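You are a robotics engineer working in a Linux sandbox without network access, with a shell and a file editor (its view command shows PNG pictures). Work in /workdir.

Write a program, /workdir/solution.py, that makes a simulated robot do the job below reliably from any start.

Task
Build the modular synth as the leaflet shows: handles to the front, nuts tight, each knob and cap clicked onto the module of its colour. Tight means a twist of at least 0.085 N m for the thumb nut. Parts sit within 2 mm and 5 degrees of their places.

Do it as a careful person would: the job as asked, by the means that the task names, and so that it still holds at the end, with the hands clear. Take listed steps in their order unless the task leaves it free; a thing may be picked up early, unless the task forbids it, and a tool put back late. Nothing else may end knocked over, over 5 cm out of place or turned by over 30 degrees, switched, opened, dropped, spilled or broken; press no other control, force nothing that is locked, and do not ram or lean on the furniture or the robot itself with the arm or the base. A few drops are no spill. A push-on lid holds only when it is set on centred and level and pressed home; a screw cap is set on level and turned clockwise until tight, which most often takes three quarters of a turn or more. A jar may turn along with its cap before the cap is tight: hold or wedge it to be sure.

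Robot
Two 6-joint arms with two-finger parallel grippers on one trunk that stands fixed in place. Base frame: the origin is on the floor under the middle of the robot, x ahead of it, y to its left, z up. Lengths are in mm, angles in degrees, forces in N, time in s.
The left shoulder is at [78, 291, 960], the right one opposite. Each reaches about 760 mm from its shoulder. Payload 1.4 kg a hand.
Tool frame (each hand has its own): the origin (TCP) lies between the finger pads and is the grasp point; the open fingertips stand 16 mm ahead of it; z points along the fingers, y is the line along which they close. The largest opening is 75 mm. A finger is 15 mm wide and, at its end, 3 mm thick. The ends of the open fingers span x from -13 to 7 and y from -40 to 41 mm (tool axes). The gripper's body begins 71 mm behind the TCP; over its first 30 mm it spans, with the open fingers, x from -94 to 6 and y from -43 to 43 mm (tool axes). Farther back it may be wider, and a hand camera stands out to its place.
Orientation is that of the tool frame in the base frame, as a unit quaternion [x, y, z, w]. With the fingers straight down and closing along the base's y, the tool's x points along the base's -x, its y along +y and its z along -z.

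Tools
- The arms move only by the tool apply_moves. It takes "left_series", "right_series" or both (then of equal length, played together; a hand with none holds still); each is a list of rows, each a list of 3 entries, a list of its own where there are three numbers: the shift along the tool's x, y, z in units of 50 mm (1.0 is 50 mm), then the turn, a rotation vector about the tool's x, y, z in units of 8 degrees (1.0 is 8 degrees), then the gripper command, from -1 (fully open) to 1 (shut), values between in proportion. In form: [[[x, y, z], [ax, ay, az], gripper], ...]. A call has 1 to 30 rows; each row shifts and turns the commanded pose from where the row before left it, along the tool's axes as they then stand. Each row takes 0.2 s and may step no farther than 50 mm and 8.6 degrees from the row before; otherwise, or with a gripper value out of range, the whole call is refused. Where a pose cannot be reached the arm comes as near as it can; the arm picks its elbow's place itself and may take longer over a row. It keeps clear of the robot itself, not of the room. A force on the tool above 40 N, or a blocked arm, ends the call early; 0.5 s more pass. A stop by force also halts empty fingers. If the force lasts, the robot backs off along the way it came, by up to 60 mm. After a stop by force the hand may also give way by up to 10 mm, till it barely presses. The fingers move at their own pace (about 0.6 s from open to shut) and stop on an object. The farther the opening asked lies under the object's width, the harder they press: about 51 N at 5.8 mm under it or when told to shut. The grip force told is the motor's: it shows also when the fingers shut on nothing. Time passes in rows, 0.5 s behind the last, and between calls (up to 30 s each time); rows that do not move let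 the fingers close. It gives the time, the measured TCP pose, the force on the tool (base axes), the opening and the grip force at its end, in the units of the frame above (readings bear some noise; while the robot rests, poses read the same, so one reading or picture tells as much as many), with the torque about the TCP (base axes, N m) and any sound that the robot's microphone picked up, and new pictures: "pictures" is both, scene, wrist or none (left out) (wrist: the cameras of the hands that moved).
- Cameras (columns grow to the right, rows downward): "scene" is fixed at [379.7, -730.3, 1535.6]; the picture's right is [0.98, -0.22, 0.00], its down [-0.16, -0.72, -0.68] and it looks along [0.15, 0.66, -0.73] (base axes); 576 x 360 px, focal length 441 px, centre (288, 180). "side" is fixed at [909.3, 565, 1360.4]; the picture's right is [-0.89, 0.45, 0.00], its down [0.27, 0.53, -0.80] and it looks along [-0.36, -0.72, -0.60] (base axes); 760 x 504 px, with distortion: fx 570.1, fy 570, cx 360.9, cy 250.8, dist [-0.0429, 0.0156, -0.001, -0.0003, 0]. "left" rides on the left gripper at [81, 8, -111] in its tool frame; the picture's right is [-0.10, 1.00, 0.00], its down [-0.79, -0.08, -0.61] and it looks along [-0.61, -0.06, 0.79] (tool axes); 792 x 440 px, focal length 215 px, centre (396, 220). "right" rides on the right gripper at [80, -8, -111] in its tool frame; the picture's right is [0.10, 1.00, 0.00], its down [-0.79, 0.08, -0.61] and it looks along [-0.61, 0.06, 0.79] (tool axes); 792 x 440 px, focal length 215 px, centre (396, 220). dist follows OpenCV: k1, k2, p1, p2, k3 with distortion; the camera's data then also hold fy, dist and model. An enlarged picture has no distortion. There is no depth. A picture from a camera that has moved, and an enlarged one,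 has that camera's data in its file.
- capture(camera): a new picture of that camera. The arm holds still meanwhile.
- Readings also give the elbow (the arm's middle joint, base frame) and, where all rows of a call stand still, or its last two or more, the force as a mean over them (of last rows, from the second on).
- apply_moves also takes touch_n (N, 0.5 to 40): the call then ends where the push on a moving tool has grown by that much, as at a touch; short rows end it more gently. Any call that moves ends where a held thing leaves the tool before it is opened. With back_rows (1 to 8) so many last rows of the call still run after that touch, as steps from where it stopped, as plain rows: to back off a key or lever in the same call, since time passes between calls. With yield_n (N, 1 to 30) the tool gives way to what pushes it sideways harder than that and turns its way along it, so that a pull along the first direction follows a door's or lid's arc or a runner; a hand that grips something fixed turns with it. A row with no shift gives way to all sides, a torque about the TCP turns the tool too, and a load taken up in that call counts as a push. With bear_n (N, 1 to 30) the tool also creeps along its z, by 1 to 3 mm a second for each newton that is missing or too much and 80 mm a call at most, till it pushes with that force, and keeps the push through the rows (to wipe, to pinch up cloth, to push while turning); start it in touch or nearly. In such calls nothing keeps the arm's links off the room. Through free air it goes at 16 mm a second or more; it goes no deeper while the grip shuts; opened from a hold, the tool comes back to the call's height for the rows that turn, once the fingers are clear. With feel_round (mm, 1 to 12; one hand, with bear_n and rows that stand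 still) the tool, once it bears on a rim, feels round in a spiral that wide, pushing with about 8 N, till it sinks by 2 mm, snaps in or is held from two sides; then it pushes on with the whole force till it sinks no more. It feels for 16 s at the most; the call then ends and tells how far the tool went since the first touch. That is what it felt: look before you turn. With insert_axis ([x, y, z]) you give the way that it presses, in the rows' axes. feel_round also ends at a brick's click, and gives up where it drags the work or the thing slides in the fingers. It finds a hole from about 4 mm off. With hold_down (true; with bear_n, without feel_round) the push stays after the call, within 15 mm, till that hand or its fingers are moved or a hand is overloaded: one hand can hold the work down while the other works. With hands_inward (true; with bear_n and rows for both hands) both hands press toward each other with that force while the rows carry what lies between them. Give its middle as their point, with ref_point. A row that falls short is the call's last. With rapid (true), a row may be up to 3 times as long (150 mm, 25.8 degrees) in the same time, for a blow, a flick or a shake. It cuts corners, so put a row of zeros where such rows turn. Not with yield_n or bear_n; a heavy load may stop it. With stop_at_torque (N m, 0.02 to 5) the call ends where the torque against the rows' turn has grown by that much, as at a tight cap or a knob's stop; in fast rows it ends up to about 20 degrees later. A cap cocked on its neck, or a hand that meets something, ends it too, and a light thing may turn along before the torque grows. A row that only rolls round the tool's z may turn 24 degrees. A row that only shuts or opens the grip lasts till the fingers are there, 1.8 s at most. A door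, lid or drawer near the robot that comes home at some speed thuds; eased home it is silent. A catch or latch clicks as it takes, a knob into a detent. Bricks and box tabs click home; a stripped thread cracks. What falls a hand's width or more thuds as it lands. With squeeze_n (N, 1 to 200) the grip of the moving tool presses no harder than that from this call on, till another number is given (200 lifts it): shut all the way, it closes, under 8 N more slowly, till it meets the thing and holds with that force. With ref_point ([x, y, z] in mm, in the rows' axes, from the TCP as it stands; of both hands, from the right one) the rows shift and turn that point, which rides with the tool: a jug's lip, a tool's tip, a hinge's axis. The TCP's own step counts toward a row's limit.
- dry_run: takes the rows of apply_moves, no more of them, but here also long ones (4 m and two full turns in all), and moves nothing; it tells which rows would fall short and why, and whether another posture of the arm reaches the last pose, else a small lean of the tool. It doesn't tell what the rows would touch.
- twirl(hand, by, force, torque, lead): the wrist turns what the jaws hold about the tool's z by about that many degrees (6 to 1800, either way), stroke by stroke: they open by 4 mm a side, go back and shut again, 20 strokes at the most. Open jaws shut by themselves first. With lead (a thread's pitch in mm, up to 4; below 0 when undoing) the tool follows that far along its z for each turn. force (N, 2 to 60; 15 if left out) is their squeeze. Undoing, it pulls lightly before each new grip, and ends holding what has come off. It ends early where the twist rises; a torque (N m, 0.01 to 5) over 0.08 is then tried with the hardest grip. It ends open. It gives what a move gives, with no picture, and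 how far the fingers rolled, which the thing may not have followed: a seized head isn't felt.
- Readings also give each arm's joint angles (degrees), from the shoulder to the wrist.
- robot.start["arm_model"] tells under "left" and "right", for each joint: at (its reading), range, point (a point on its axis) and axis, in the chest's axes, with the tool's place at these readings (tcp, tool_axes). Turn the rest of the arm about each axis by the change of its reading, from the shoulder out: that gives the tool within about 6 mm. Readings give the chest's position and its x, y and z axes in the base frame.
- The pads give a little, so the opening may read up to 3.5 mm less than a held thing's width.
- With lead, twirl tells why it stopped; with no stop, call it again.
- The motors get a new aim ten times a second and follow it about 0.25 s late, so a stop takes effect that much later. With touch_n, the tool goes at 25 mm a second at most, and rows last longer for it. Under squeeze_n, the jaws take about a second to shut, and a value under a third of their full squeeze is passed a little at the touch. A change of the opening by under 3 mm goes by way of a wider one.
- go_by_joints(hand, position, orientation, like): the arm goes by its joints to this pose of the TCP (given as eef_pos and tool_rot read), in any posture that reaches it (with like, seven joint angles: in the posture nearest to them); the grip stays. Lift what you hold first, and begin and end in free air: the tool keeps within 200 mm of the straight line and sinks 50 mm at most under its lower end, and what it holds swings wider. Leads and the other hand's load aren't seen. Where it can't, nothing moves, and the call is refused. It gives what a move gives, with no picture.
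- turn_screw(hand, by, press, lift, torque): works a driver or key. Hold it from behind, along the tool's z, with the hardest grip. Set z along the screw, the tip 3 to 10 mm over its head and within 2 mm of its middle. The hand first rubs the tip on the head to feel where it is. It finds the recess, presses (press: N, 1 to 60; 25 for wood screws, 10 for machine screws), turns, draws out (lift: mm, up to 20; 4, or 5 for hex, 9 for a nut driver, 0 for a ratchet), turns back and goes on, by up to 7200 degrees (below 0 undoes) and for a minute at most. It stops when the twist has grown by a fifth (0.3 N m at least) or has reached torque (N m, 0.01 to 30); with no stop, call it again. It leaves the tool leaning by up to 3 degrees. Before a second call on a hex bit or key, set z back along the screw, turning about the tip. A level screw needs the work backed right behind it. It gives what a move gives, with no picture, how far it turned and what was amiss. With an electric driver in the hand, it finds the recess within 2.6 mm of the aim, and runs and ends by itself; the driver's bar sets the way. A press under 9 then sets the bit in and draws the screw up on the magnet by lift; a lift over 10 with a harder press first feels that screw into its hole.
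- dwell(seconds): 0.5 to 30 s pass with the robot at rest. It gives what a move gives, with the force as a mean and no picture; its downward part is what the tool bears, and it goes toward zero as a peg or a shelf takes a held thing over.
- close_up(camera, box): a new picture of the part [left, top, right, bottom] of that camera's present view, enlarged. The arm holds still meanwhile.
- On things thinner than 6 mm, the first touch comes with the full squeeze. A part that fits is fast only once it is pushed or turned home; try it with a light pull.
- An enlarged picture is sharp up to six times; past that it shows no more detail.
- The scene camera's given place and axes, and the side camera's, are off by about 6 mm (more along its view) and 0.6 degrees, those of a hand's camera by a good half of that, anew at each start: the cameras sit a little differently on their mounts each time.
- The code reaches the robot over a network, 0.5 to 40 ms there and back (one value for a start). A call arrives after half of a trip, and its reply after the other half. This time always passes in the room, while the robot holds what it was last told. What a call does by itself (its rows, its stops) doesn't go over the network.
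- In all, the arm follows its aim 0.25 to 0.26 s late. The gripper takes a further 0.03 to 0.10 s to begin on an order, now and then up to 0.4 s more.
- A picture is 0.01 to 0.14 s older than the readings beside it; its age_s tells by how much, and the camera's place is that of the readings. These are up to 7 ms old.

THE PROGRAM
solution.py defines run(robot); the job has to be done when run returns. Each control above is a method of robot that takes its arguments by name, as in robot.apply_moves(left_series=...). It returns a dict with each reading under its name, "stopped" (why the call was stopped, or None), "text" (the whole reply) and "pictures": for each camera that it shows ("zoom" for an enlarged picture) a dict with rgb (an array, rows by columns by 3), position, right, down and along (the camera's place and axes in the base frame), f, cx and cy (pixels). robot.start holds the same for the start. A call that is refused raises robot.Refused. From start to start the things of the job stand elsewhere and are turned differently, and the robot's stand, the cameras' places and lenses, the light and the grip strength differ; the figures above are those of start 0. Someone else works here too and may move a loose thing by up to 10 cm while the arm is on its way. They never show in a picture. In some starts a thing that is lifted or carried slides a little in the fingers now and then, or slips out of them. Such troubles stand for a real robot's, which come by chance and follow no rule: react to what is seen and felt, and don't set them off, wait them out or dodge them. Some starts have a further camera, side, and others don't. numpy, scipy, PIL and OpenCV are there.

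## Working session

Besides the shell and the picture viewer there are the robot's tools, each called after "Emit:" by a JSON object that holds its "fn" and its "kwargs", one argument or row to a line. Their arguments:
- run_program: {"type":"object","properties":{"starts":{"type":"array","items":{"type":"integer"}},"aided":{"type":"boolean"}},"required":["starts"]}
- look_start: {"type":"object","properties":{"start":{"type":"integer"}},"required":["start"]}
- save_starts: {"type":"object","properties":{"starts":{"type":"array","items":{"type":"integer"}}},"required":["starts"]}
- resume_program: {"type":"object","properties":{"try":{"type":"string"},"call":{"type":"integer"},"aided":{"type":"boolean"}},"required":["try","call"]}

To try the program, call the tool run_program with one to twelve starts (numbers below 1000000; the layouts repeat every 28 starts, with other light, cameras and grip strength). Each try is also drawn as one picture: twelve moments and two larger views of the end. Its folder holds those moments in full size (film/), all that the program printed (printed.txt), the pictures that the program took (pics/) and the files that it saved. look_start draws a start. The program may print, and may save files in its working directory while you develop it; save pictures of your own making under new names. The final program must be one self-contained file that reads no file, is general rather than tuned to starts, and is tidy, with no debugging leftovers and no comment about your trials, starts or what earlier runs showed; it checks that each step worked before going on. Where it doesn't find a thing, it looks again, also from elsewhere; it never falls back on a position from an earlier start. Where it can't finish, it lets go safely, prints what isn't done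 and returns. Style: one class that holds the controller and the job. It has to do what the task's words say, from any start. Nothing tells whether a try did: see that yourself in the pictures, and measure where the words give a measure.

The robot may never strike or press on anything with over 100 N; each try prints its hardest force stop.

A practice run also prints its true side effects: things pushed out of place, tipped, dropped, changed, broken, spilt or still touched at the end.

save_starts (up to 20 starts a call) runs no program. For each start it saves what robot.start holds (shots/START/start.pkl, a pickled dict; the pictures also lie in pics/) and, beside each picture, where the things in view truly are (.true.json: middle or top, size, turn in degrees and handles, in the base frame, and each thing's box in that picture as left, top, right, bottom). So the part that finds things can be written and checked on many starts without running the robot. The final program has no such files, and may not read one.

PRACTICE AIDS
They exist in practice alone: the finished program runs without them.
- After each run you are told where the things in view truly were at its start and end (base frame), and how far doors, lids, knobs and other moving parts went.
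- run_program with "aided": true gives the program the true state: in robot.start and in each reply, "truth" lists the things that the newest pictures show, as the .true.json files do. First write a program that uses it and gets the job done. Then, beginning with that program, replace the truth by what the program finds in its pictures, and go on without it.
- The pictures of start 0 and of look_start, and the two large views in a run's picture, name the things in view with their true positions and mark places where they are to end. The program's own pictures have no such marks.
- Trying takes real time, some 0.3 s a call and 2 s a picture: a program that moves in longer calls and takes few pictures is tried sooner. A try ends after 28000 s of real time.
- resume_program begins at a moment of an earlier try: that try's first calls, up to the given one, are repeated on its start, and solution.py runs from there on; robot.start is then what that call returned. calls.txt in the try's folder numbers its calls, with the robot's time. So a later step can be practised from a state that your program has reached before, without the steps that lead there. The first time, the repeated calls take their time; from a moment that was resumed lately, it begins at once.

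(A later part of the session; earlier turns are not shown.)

Emit:
{"fn": "run_program", "kwargs": {
  "starts": [2,15,19,21,26,6053,16,25,18,14],
  "aided": true
}}

```text
start 2: the program ran to its end; ended at 541 s after 634 calls; force stops 0; side effects: none; picture: runs/035_start2/film.png
truly, at the start (base frame, mm): synth case middle [475.0, 42.0, 770.0], turned -97.0 degrees; power board middle [326.0, 52.0, 747.0], turned -106.0 degrees; oscillator module middle [535.0, 327.0, 763.0], turned -88.0 degrees; filter module middle [510.0, -260.0, 763.0], turned -86.0 degrees; envelope module middle [500.0, 237.0, 763.0], turned 86.0 degrees; mixer module middle [537.0, -162.0, 763.0], turned -66.0 degrees; thumb nut middle [336.0, -140.0, 747.0], turned 125.0 degrees; thumb nut middle [339.0, 340.0, 747.0], turned 122.0 degrees; thumb nut middle [334.0, 178.0, 747.0], turned 95.0 degrees; thumb nut middle [280.0, 204.0, 747.0], turned 122.0 degrees; knob middle [383.0, -176.0, 748.0], turned -108.0 degrees; knob middle [433.0, -161.0, 748.0], turned -62.0 degrees; knob middle [334.0, -90.0, 748.0], turned -74.0 degrees; knob middle [340.0, 216.0, 748.0], turned 128.0 degrees; knob middle [403.0, 214.0, 748.0], turned -110.0 degrees; knob middle [406.0, -119.0, 748.0], turned -69.0 degrees
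truly, at the end (base frame, mm): synth case middle [394.0, -6.0, 770.0], turned -100.0 degrees; power board middle [394.0, -6.0, 758.0], turned -100.0 degrees; oscillator module middle [408.0, 69.0, 790.0], turned -100.0 degrees; filter module middle [399.0, 18.0, 790.0], turned -100.0 degrees; envelope module middle [390.0, -31.0, 790.0], turned -100.0 degrees; mixer module middle [381.0, -81.0, 790.0], turned -100.0 degrees; thumb nut middle [336.0, -140.0, 747.0], turned 125.0 degrees; thumb nut middle [339.0, 340.0, 747.0], turned 122.0 degrees; thumb nut middle [334.0, 178.0, 747.0], turned 95.0 degrees; thumb nut middle [280.0, 204.0, 747.0], turned 122.0 degrees; knob middle [383.0, -176.0, 748.0], turned -108.0 degrees; knob middle [433.0, -161.0, 748.0], turned -62.0 degrees; knob middle [289.0, -181.0, 748.0], turned -59.0 degrees; knob middle [340.0, 216.0, 748.0], turned 128.0 degrees; knob middle [403.0, 214.0, 748.0], turned -110.0 degrees; knob middle [422.0, -216.0, 748.0], turned -83.0 degrees
forced yellow module 50 48 ok [ 2.8 -1.  -2.3 -0.  -0.  -0.2]
forced yellow module 50 40 ok [3.  0.4 0.1 0.  0.  0.3]
forced yellow module 50 44 ok [ 3.9 -1.4  0.2 -0.  -0.  -1.1]
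mounted True slid with 4 [-83. -47.   0.   0.  -0.  -3.]
missing []

start 15: the program ran to its end; ended at 668 s after 750 calls; force stops 0; side effects: none; picture: runs/035_start15/film.png
truly, at the start (base frame, mm): synth case middle [589.0, -56.0, 770.0], turned -93.0 degrees; power board middle [400.0, -74.0, 747.0], turned 114.0 degrees; oscillator module middle [567.0, 187.0, 763.0], turned 89.0 degrees; filter module middle [600.0, -343.0, 763.0], turned -85.0 degrees; envelope module middle [602.0, 107.0, 763.0], turned -86.0 degrees; mixer module middle [607.0, -264.0, 763.0], turned -89.0 degrees; thumb nut middle [506.0, -260.0, 747.0], turned 90.0 degrees; thumb nut middle [406.0, 244.0, 747.0], turned 62.0 degrees; thumb nut middle [432.0, 47.0, 747.0], turned 78.0 degrees; thumb nut middle [499.0, 118.0, 747.0], turned 104.0 degrees; knob middle [449.0, -279.0, 748.0], turned -80.0 degrees; knob middle [396.0, -212.0, 748.0], turned -116.0 degrees; knob middle [497.0, -217.0, 748.0], turned 95.0 degrees; knob middle [367.0, 109.0, 748.0], turned -89.0 degrees; knob middle [403.0, 113.0, 748.0], turned -99.0 degrees; knob middle [445.0, -191.0, 748.0], turned -93.0 degrees
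truly, at the end (base frame, mm): synth case middle [425.0, -57.0, 770.0], turned -88.0 degrees; power board middle [425.0, -57.0, 758.0], turned 92.0 degrees; oscillator module middle [422.0, 18.0, 790.0], turned -88.0 degrees; filter module middle [423.0, -33.0, 790.0], turned -88.0 degrees; envelope module middle [426.0, -83.0, 790.0], turned -88.0 degrees; mixer module middle [428.0, -133.0, 790.0], turned -88.0 degrees; thumb nut middle [506.0, -260.0, 747.0], turned 90.0 degrees; thumb nut middle [406.0, 244.0, 747.0], turned 62.0 degrees; thumb nut middle [464.0, 147.0, 747.0], turned 92.0 degrees; thumb nut middle [499.0, 118.0, 747.0], turned 104.0 degrees; knob middle [432.0, -223.0, 748.0], turned -83.0 degrees; knob middle [396.0, -212.0, 748.0], turned -116.0 degrees; knob middle [497.0, -217.0, 748.0], turned 95.0 degrees; knob middle [367.0, 109.0, 748.0], turned -89.0 degrees; knob middle [403.0, 113.0, 748.0], turned -99.0 degrees; knob middle [385.0, -248.0, 748.0], turned -92.0 degrees
forced red module 50 48 ok [ 3.9 -0.8  0.2  0.  -0.   0.1]
forced red module 50 40 ok [ 6.  -0.   0.1  0.  -0.   0.2]
forced red module 50 44 ok [ 4.7 -1.3  0.4 -0.  -0.  -0.3]
lose red knob 231
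Setback: something is in the way to the case.
lose red module 379
mounted True slid with 3 [25.  2. -1. -0. -0.  9.]
missing []

start 19: the program ran to its end; ended at 621 s after 734 calls; force stops 0; side effects: none; picture: runs/035_start19/film.png
truly, at the start (base frame, mm): synth case middle [530.0, 47.0, 770.0], turned -89.0 degrees; power board middle [336.0, -10.0, 747.0], turned -139.0 degrees; oscillator module middle [645.0, 311.0, 763.0], turned -86.0 degrees; filter module middle [538.0, -219.0, 763.0], turned -87.0 degrees; envelope module middle [539.0, 226.0, 763.0], turned -82.0 degrees; mixer module middle [533.0, -132.0, 763.0], turned 74.0 degrees; thumb nut middle [340.0, -139.0, 747.0], turned -9.0 degrees; thumb nut middle [288.0, 330.0, 747.0], turned 124.0 degrees; thumb nut middle [314.0, 200.0, 747.0], turned 84.0 degrees; thumb nut middle [296.0, 121.0, 747.0], turned 83.0 degrees; knob middle [378.0, -161.0, 748.0], turned -122.0 degrees; knob middle [386.0, -205.0, 748.0], turned -71.0 degrees; knob middle [306.0, -165.0, 748.0], turned -99.0 degrees; knob middle [434.0, 256.0, 748.0], turned 63.0 degrees; knob middle [367.0, 179.0, 748.0], turned -109.0 degrees; knob middle [415.0, -118.0, 748.0], turned -106.0 degrees
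truly, at the end (base frame, mm): synth case middle [430.0, 73.0, 770.0], turned -81.0 degrees; oscillator module middle [419.0, 148.0, 790.0], turned -81.0 degrees; filter module middle [426.0, 98.0, 790.0], turned -81.0 degrees; envelope module middle [434.0, 47.0, 790.0], turned -81.0 degrees; mixer module middle [442.0, -3.0, 790.0], turned -81.0 degrees; thumb nut middle [340.0, -139.0, 747.0], turned -9.0 degrees; thumb nut middle [288.0, 330.0, 747.0], turned 124.0 degrees; thumb nut middle [314.0, 200.0, 747.0], turned 84.0 degrees; thumb nut middle [296.0, 121.0, 747.0], turned 83.0 degrees; knob middle [378.0, -161.0, 748.0], turned -122.0 degrees; knob middle [386.0, -205.0, 748.0], turned -71.0 degrees; knob middle [306.0, -165.0, 748.0], turned -99.0 degrees; knob middle [434.0, 256.0, 748.0], turned 63.0 degrees; knob middle [296.0, -3.0, 748.0], turned -155.0 degrees; knob middle [352.0, -192.0, 748.0], turned 179.0 degrees; slider cap middle [428.0, 355.0, 747.0], turned -65.0 degrees
forced white module 50 48 no plan
forced white module 50 40 no plan
forced white module 50 44 no plan
lose board 81
Setback: the board is not seen where it was expected.
mounted True slid with 4 [ 2. 49.  0.  0. -0.  1.]
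missing []

start 21: the program ran to its end; ended at 690 s after 784 calls; force stops 0; side effects: none; picture: runs/035_start21/film.png
truly, at the start (base frame, mm): synth case middle [594.0, 42.0, 770.0], turned -90.0 degrees; power board middle [397.0, 64.0, 747.0], turned 120.0 degrees; oscillator module middle [536.0, 298.0, 763.0], turned -85.0 degrees; filter module middle [594.0, -258.0, 763.0], turned -89.0 degrees; envelope module middle [557.0, 203.0, 763.0], turned -93.0 degrees; mixer module middle [536.0, -158.0, 763.0], turned 112.0 degrees; thumb nut middle [351.0, -117.0, 747.0], turned 71.0 degrees; thumb nut middle [452.0, 376.0, 747.0], turned 58.0 degrees; thumb nut middle [351.0, 182.0, 747.0], turned 86.0 degrees; thumb nut middle [438.0, 253.0, 747.0], turned 107.0 degrees; knob middle [366.0, -52.0, 748.0], turned -68.0 degrees; knob middle [475.0, -248.0, 748.0], turned -107.0 degrees; knob middle [344.0, -186.0, 748.0], turned -84.0 degrees; knob middle [357.0, 227.0, 748.0], turned -105.0 degrees; knob middle [433.0, 209.0, 748.0], turned -74.0 degrees; knob middle [398.0, -120.0, 748.0], turned -59.0 degrees
truly, at the end (base frame, mm): synth case middle [424.0, 38.0, 770.0], turned -78.0 degrees; power board middle [424.0, 38.0, 758.0], turned 102.0 degrees; oscillator module middle [407.0, 113.0, 790.0], turned -78.0 degrees; filter module middle [418.0, 62.0, 790.0], turned -77.0 degrees; envelope module middle [429.0, 13.0, 790.0], turned -78.0 degrees; mixer module middle [440.0, -37.0, 790.0], turned -78.0 degrees; thumb nut middle [351.0, -117.0, 747.0], turned 71.0 degrees; thumb nut middle [452.0, 376.0, 747.0], turned 58.0 degrees; thumb nut middle [405.0, 286.0, 747.0], turned 101.0 degrees; thumb nut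 middle [438.0, 253.0, 747.0], turned 107.0 degrees; knob middle [392.0, 249.0, 748.0], turned -38.0 degrees; knob middle [475.0, -248.0, 748.0], turned -107.0 degrees; knob middle [344.0, -186.0, 748.0], turned -84.0 degrees; knob middle [357.0, 227.0, 748.0], turned -105.0 degrees; knob middle [433.0, 209.0, 748.0], turned -74.0 degrees; knob middle [398.0, -120.0, 748.0], turned -59.0 degrees
forced white module 50 48 ok [ 2.9  0.8  1.2  0.  -0.   0.2]
forced white module 50 40 ok [ 3.3  0.8 -0.1 -0.   0.  -0.4]
forced white module 50 44 ok [ 3.   1.6  0.4  0.  -0.   0.4]
mounted True slid with 4 [ 29. -14.  -0.  -0.  -0.   7.]
missing []

start 26: the program ran to its end; ended at 632 s after 721 calls; force stops 0; side effects: none; picture: runs/035_start26/film.png
truly, at the start (base frame, mm): synth case middle [643.0, -72.0, 770.0], turned -94.0 degrees; power board middle [464.0, -63.0, 747.0], turned -60.0 degrees; oscillator module middle [711.0, 216.0, 763.0], turned -96.0 degrees; filter module middle [583.0, -330.0, 763.0], turned -91.0 degrees; envelope module middle [725.0, 126.0, 763.0], turned -75.0 degrees; mixer module middle [629.0, -243.0, 763.0], turned -99.0 degrees; thumb nut middle [420.0, -228.0, 747.0], turned 76.0 degrees; thumb nut middle [449.0, 217.0, 747.0], turned 105.0 degrees; thumb nut middle [431.0, 98.0, 747.0], turned 117.0 degrees; thumb nut middle [514.0, 175.0, 747.0], turned 96.0 degrees; knob middle [462.0, -293.0, 748.0], turned -75.0 degrees; knob middle [397.0, -355.0, 748.0], turned -59.0 degrees; knob middle [401.0, -273.0, 748.0], turned -107.0 degrees; knob middle [390.0, 145.0, 748.0], turned 57.0 degrees; knob middle [483.0, 77.0, 748.0], turned -109.0 degrees; knob middle [515.0, -256.0, 748.0], turned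 -93.0 degrees
truly, at the end (base frame, mm): synth case middle [455.0, -15.0, 770.0], turned -102.0 degrees; power board middle [455.0, -16.0, 758.0], turned -102.0 degrees; oscillator module middle [471.0, 59.0, 790.0], turned -102.0 degrees; filter module middle [460.0, 9.0, 790.0], turned -102.0 degrees; envelope module middle [450.0, -41.0, 790.0], turned -102.0 degrees; mixer module middle [440.0, -90.0, 790.0], turned -102.0 degrees; thumb nut middle [420.0, -228.0, 747.0], turned 76.0 degrees; thumb nut middle [449.0, 217.0, 747.0], turned 105.0 degrees; thumb nut middle [504.0, 223.0, 747.0], turned 132.0 degrees; thumb nut middle [514.0, 175.0, 747.0], turned 96.0 degrees; knob middle [462.0, -293.0, 748.0], turned -75.0 degrees; knob middle [397.0, -355.0, 748.0], turned -59.0 degrees; knob middle [401.0, -273.0, 748.0], turned -107.0 degrees; knob middle [390.0, 145.0, 748.0], turned 57.0 degrees; knob middle [550.0, 173.0, 748.0], turned -95.0 degrees; knob middle [515.0, -256.0, 748.0], turned -93.0 degrees
forced yellow module 14 56 ok [ 5.5 -2.1  1.6 -0.  -0.  -0.6]
forced red module 14 52 ok [ 5.4  0.3  0.4  0.  -0.  -0. ]
forced white module 14 56 ok [ 4.8 -0.2 -2.  -0.  -0.  -1.4]
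mounted True slid with 4 [ 1. 68.  0.  0. -0. -3.]
missing []

start 6053: the program ran to its end; ended at 719 s after 766 calls; force stops 0; side effects: none; picture: runs/035_start6053/film.png
truly, at the start (base frame, mm): synth case middle [672.0, -62.0, 770.0], turned -97.0 degrees; power board middle [498.0, -71.0, 747.0], turned -62.0 degrees; oscillator module middle [735.0, 201.0, 763.0], turned -65.0 degrees; filter module middle [669.0, -349.0, 763.0], turned -83.0 degrees; envelope module middle [669.0, 107.0, 763.0], turned -87.0 degrees; mixer module middle [682.0, -243.0, 763.0], turned -86.0 degrees; thumb nut middle [499.0, -233.0, 747.0], turned 111.0 degrees; thumb nut middle [480.0, 180.0, 747.0], turned 67.0 degrees; thumb nut middle [508.0, 114.0, 747.0], turned -4.0 degrees; thumb nut middle [475.0, 92.0, 747.0], turned 98.0 degrees; knob middle [433.0, -227.0, 748.0], turned -65.0 degrees; knob middle [558.0, -318.0, 748.0], turned -128.0 degrees; knob middle [547.0, -267.0, 748.0], turned -124.0 degrees; knob middle [569.0, 139.0, 748.0], turned -95.0 degrees; knob middle [516.0, 57.0, 748.0], turned 153.0 degrees; knob middle [498.0, -193.0, 748.0], turned -115.0 degrees
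truly, at the end (base frame, mm): synth case middle [523.0, 14.0, 770.0], turned -103.0 degrees; power board middle [523.0, 15.0, 758.0], turned 77.0 degrees; oscillator module middle [540.0, 88.0, 790.0], turned -103.0 degrees; filter module middle [529.0, 39.0, 790.0], turned -103.0 degrees; envelope module middle [517.0, -11.0, 790.0], turned -103.0 degrees; mixer module middle [506.0, -60.0, 790.0], turned -104.0 degrees; thumb nut middle [499.0, -233.0, 747.0], turned 111.0 degrees; thumb nut middle [480.0, 180.0, 747.0], turned 67.0 degrees; thumb nut middle [445.0, 222.0, 747.0], turned 12.0 degrees; thumb nut middle [444.0, 161.0, 747.0], turned 114.0 degrees; knob middle [433.0, -227.0, 748.0], turned -65.0 degrees; knob middle [558.0, -318.0, 748.0], turned -128.0 degrees; knob middle [547.0, -267.0, 748.0], turned -124.0 degrees; knob middle [564.0, 199.0, 748.0], turned -95.0 degrees; knob middle [467.0, -220.0, 748.0], turned 123.0 degrees; knob middle [498.0, -193.0, 748.0], turned -115.0 degrees
forced red module 14 56 ok [ 4.4 -1.2  1.5 -0.  -0.   0.1]
forced yellow module 14 52 ok [ 6.5 -0.9  0.1 -0.  -0.   0.1]
forced white module 14 56 ok [ 6.2  0.6 -1.2 -0.  -0.  -0.2]
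mounted True slid with 3 [16. 65.  0.  0. -0. -1.]
missing []

start 16: the program ran to its end; ended at 693 s after 743 calls; force stops 0; side effects: none; picture: runs/035_start16/film.png
truly, at the start (base frame, mm): synth case middle [636.0, 80.0, 770.0], turned -84.0 degrees; power board middle [439.0, 75.0, 747.0], turned 51.0 degrees; oscillator module middle [675.0, 391.0, 763.0], turned -58.0 degrees; filter module middle [646.0, -184.0, 763.0], turned -88.0 degrees; envelope module middle [699.0, 258.0, 763.0], turned -89.0 degrees; mixer module middle [649.0, -111.0, 763.0], turned -92.0 degrees; thumb nut middle [393.0, -48.0, 747.0], turned 56.0 degrees; thumb nut middle [447.0, 367.0, 747.0], turned 100.0 degrees; thumb nut middle [546.0, 275.0, 747.0], turned 66.0 degrees; thumb nut middle [543.0, 327.0, 747.0], turned 111.0 degrees; knob middle [541.0, -193.0, 748.0], turned -119.0 degrees; knob middle [611.0, -265.0, 748.0], turned -165.0 degrees; knob middle [437.0, -82.0, 748.0], turned -58.0 degrees; knob middle [478.0, 192.0, 748.0], turned 39.0 degrees; knob middle [425.0, 190.0, 748.0], turned -76.0 degrees; knob middle [503.0, -44.0, 748.0], turned -74.0 degrees
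truly, at the end (base frame, mm): synth case middle [462.0, 86.0, 770.0], turned -74.0 degrees; power board middle [462.0, 85.0, 758.0], turned -74.0 degrees; oscillator module middle [442.0, 158.0, 790.0], turned -75.0 degrees; filter module middle [455.0, 110.0, 790.0], turned -75.0 degrees; envelope module middle [469.0, 61.0, 790.0], turned -74.0 degrees; mixer module middle [483.0, 12.0, 790.0], turned -74.0 degrees; thumb nut middle [381.0, -268.0, 747.0], turned 101.0 degrees; thumb nut middle [447.0, 367.0, 747.0], turned 100.0 degrees; thumb nut middle [546.0, 275.0, 747.0], turned 66.0 degrees; thumb nut middle [543.0, 327.0, 747.0], turned 111.0 degrees; knob middle [541.0, -193.0, 748.0], turned -119.0 degrees; knob middle [611.0, -265.0, 748.0], turned -165.0 degrees; knob middle [478.0, -171.0, 748.0], turned -73.0 degrees; knob middle [463.0, 307.0, 748.0], turned 114.0 degrees; knob middle [406.0, 295.0, 748.0], turned -151.0 degrees; knob middle [514.0, -195.0, 748.0], turned -88.0 degrees
forced yellow module 14 56 ok [ 5.5  3.3 -1.4 -0.   0.   0.3]
lose red module 88
Setback: the red module is not seen where it was expected.
forced red module 14 52 no plan
forced white module 14 56 ok [ 3.4  1.6  0.7  0.  -0.   0. ]
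mounted True slid with 4 [11. 39.  0.  0. -0.  4.]
missing []

start 25: the program ran to its end; ended at 706 s after 808 calls; force stops 0; side effects: none; picture: runs/035_start25/film.png
truly, at the start (base frame, mm): synth case middle [632.0, -114.0, 770.0], turned -94.0 degrees; power board middle [497.0, -119.0, 747.0], turned -100.0 degrees; oscillator module middle [678.0, 194.0, 763.0], turned -108.0 degrees; filter module middle [694.0, -396.0, 763.0], turned -86.0 degrees; envelope module middle [642.0, 73.0, 763.0], turned -114.0 degrees; mixer module middle [635.0, -298.0, 763.0], turned -112.0 degrees; thumb nut middle [408.0, -222.0, 747.0], turned -12.0 degrees; thumb nut middle [552.0, 224.0, 747.0], turned 118.0 degrees; thumb nut middle [411.0, -78.0, 747.0], turned 49.0 degrees; thumb nut middle [379.0, -5.0, 747.0], turned 89.0 degrees; knob middle [567.0, -379.0, 748.0], turned -92.0 degrees; knob middle [492.0, -406.0, 748.0], turned -63.0 degrees; knob middle [388.0, -331.0, 748.0], turned -97.0 degrees; knob middle [408.0, 62.0, 748.0], turned -116.0 degrees; knob middle [417.0, -7.0, 748.0], turned -105.0 degrees; knob middle [529.0, -272.0, 748.0], turned -138.0 degrees
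truly, at the end (base frame, mm): synth case middle [461.0, 16.0, 770.0], turned -103.0 degrees; power board middle [461.0, 16.0, 758.0], turned -104.0 degrees; oscillator module middle [479.0, 89.0, 790.0], turned -104.0 degrees; filter module middle [466.0, 40.0, 790.0], turned -104.0 degrees; envelope module middle [455.0, -9.0, 790.0], turned -103.0 degrees; mixer module middle [444.0, -58.0, 790.0], turned -103.0 degrees; thumb nut middle [408.0, -222.0, 747.0], turned -12.0 degrees; thumb nut middle [552.0, 224.0, 747.0], turned 118.0 degrees; thumb nut middle [500.0, -343.0, 747.0], turned 4.0 degrees; thumb nut middle [547.0, -317.0, 747.0], turned 43.0 degrees; knob middle [567.0, -379.0, 748.0], turned -92.0 degrees; knob middle [492.0, -406.0, 748.0], turned -63.0 degrees; knob middle [388.0, -331.0, 748.0], turned -97.0 degrees; knob middle [498.0, 246.0, 748.0], turned -86.0 degrees; knob middle [392.0, -259.0, 748.0], turned -151.0 degrees; knob middle [529.0, -272.0, 748.0], turned -138.0 degrees
forced blue module 14 56 ok [ 6.4  5.2  1.7  0.  -0.   0.3]
forced red module 14 52 ok [ 5.2 -2.1  0.7 -0.  -0.   0.1]
forced yellow module 14 56 no plan
lose board 368
Setback: the board is not seen where it was expected.
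mounted True slid with 4 [ 0. 54. -0.  0. -0. -3.]
missing []

start 18: the program ran to its end; ended at 487 s after 590 calls; force stops 0; side effects: none; picture: runs/035_start18/film.png
truly, at the start (base frame, mm): synth case middle [656.0, -98.0, 770.0], turned -96.0 degrees; power board middle [463.0, -143.0, 747.0], turned 100.0 degrees; oscillator module middle [683.0, 163.0, 763.0], turned -67.0 degrees; filter module middle [654.0, -382.0, 763.0], turned -90.0 degrees; envelope module middle [670.0, 65.0, 763.0], turned -90.0 degrees; mixer module middle [651.0, -292.0, 763.0], turned -84.0 degrees; thumb nut middle [471.0, -280.0, 747.0], turned 91.0 degrees; thumb nut middle [473.0, 137.0, 747.0], turned 41.0 degrees; thumb nut middle [577.0, 154.0, 747.0], turned 96.0 degrees; thumb nut middle [502.0, -22.0, 747.0], turned 110.0 degrees; knob middle [553.0, -314.0, 748.0], turned -96.0 degrees; knob middle [533.0, -408.0, 748.0], turned -101.0 degrees; knob middle [459.0, -317.0, 748.0], turned -124.0 degrees; knob middle [493.0, 40.0, 748.0], turned -70.0 degrees; knob middle [549.0, 83.0, 748.0], turned -160.0 degrees; knob middle [548.0, -259.0, 748.0], turned -82.0 degrees
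truly, at the end (base frame, mm): synth case middle [509.0, -88.0, 770.0], turned -102.0 degrees; power board middle [527.0, 407.0, 754.0], turned -179.0 degrees; oscillator module middle [476.0, 222.0, 763.0], turned -165.0 degrees; filter module middle [553.0, -360.0, 763.0], turned -90.0 degrees; envelope module middle [587.0, 226.0, 763.0], turned -106.0 degrees; mixer module middle [651.0, -292.0, 763.0], turned -84.0 degrees; thumb nut middle [471.0, -280.0, 747.0], turned 91.0 degrees; thumb nut middle [473.0, 137.0, 747.0], turned 41.0 degrees; thumb nut middle [577.0, 154.0, 747.0], turned 96.0 degrees; thumb nut middle [528.0, 107.0, 747.0], turned 111.0 degrees; knob middle [553.0, -314.0, 748.0], turned -96.0 degrees; knob middle [533.0, -408.0, 748.0], turned -101.0 degrees; knob middle [459.0, -317.0, 748.0], turned -124.0 degrees; knob middle [503.0, -277.0, 748.0], turned -115.0 degrees; knob middle [549.0, 83.0, 748.0], turned -160.0 degrees; knob middle [548.0, -259.0, 748.0], turned -82.0 degrees
forced yellow module 14 56 ok [ 5.4 -1.5  0.3  0.  -0.  -1.5]
forced red module 14 52 ok [ 1.4 -2.4  0.6  0.   0.   0.1]
forced blue module 14 56 ok [ 4.2 -0.9 -0.7 -0.  -0.  -0.2]
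Setback: the fingers didn't close on the board.
lose board 246
Setback: the board is not seen where it was expected.
lose board 392
Setback: no hand can bring the board from where it was seen to its seat.
lose board 419
Setback: no hand can bring the board from where it was seen to its seat.
lose board 431
Setback: no hand can bring the board from where it was seen to its seat.
lose board 443
Setback: no hand can bring the board from where it was seen to its seat.
lose board 455
Setback: no hand can bring the board from where it was seen to its seat.
lose board 468
Setback: no hand can bring the board from where it was seen to its seat.
lose board 482
Setback: no hand can bring the board from where it was seen to its seat.

start 14: the program ran to its end; ended at 614 s after 734 calls; force stops 0; side effects: none; picture: runs/035_start14/film.png
truly, at the start (base frame, mm): synth case middle [553.0, -139.0, 770.0], turned -171.0 degrees; power board middle [365.0, -138.0, 747.0], turned 76.0 degrees; oscillator module middle [625.0, 176.0, 763.0], turned -69.0 degrees; filter module middle [605.0, -383.0, 763.0], turned -99.0 degrees; envelope module middle [532.0, 3.0, 763.0], turned -87.0 degrees; mixer module middle [621.0, -284.0, 763.0], turned -85.0 degrees; thumb nut middle [489.0, -309.0, 747.0], turned 117.0 degrees; thumb nut middle [408.0, 202.0, 747.0], turned 77.0 degrees; thumb nut middle [394.0, 39.0, 747.0], turned 55.0 degrees; thumb nut middle [423.0, 115.0, 747.0], turned 85.0 degrees; knob middle [489.0, -363.0, 748.0], turned -79.0 degrees; knob middle [428.0, -326.0, 748.0], turned -91.0 degrees; knob middle [381.0, -284.0, 748.0], turned 151.0 degrees; knob middle [382.0, 75.0, 748.0], turned -97.0 degrees; knob middle [451.0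, 79.0, 748.0], turned -120.0 degrees; knob middle [467.0, -273.0, 748.0], turned 87.0 degrees
truly, at the end (base frame, mm): synth case middle [430.0, -87.0, 770.0], turned -173.0 degrees; power board middle [430.0, -87.0, 758.0], turned -173.0 degrees; oscillator module middle [506.0, -78.0, 790.0], turned -173.0 degrees; filter module middle [456.0, -83.0, 790.0], turned -173.0 degrees; envelope module middle [405.0, -90.0, 790.0], turned -173.0 degrees; mixer module middle [354.0, -96.0, 790.0], turned -173.0 degrees; thumb nut middle [489.0, -309.0, 747.0], turned 117.0 degrees; thumb nut middle [408.0, 202.0, 747.0], turned 77.0 degrees; thumb nut middle [394.0, 39.0, 747.0], turned 55.0 degrees; thumb nut middle [423.0, 115.0, 747.0], turned 85.0 degrees; knob middle [489.0, -363.0, 748.0], turned -79.0 degrees; knob middle [428.0, -326.0, 748.0], turned -91.0 degrees; knob middle [381.0, -284.0, 748.0], turned 151.0 degrees; knob middle [382.0, 75.0, 748.0], turned -97.0 degrees; knob middle [451.0, 79.0, 748.0], turned -120.0 degrees; knob middle [467.0, -273.0, 748.0], turned 87.0 degrees
forced red module 14 56 ok [ 5.2 -1.1 -0.5 -0.  -0.   0.2]
forced white module 14 52 ok [ 7.1  0.1 -1.3  0.  -0.   0.3]
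forced blue module 14 56 ok [ 7.8 -0.3 -0.  -0.  -0.  -0.2]
mounted True slid with 4 [-34. -26.   0.   0.   0.   4.]
missing []
```

```bash
cd /workdir && cat tmp/mcA.txt tmp/mcB.txt | awk '$2!="ok" || /Setback/' | head -50; wc -l tmp/mcA.txt tmp/mcB.txt; ps aux | grep mc.py | head; ls
```

```text
  63 tmp/mcA.txt
  45 tmp/mcB.txt
 108 total
agent    11346  0.0  0.0   4320  2644 ?        S    04:33   0:00 grep mc.py
dev.py
dev_old.py
final.sh
lg.sh
log.pkl
lv.py
mk.sh
mont.py
o.txt
ov.py
ov.sh
pics
rep.py
res.py
runs
shots
solution.py
src
src_old
start0
tmp
```

```bash
cd /workdir; cat final.sh mk.sh; wc -l src/*
```

```text
#!/bin/bash
# the final build
cd /workdir; cat src/[a-w]_*.py > solution.py; printf '\n\ndef run(robot):\n    SynthBuilder(robot).build()\n' >> solution.py; python -c "import ast;ast.parse(open('solution.py').read())"
#!/bin/bash
# mk.sh [experiment files]: dev build
cd /workdir; cat src/[a-w]_*.py src/debug.py "$@" > solution.py; python -c "import ast;ast.parse(open('solution.py').read())"
    83 src/a_head.py
   114 src/b_shapes.py
   133 src/c_models.py
   191 src/d_vision.py
   109 src/debug.py
    79 src/e_arm.py
   112 src/f_maps.py
   385 src/g_core.py
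   192 src/h_survey.py
   160 src/i_plan.py
   228 src/j_hands.py
   162 src/k_job.py
  1948 total
```

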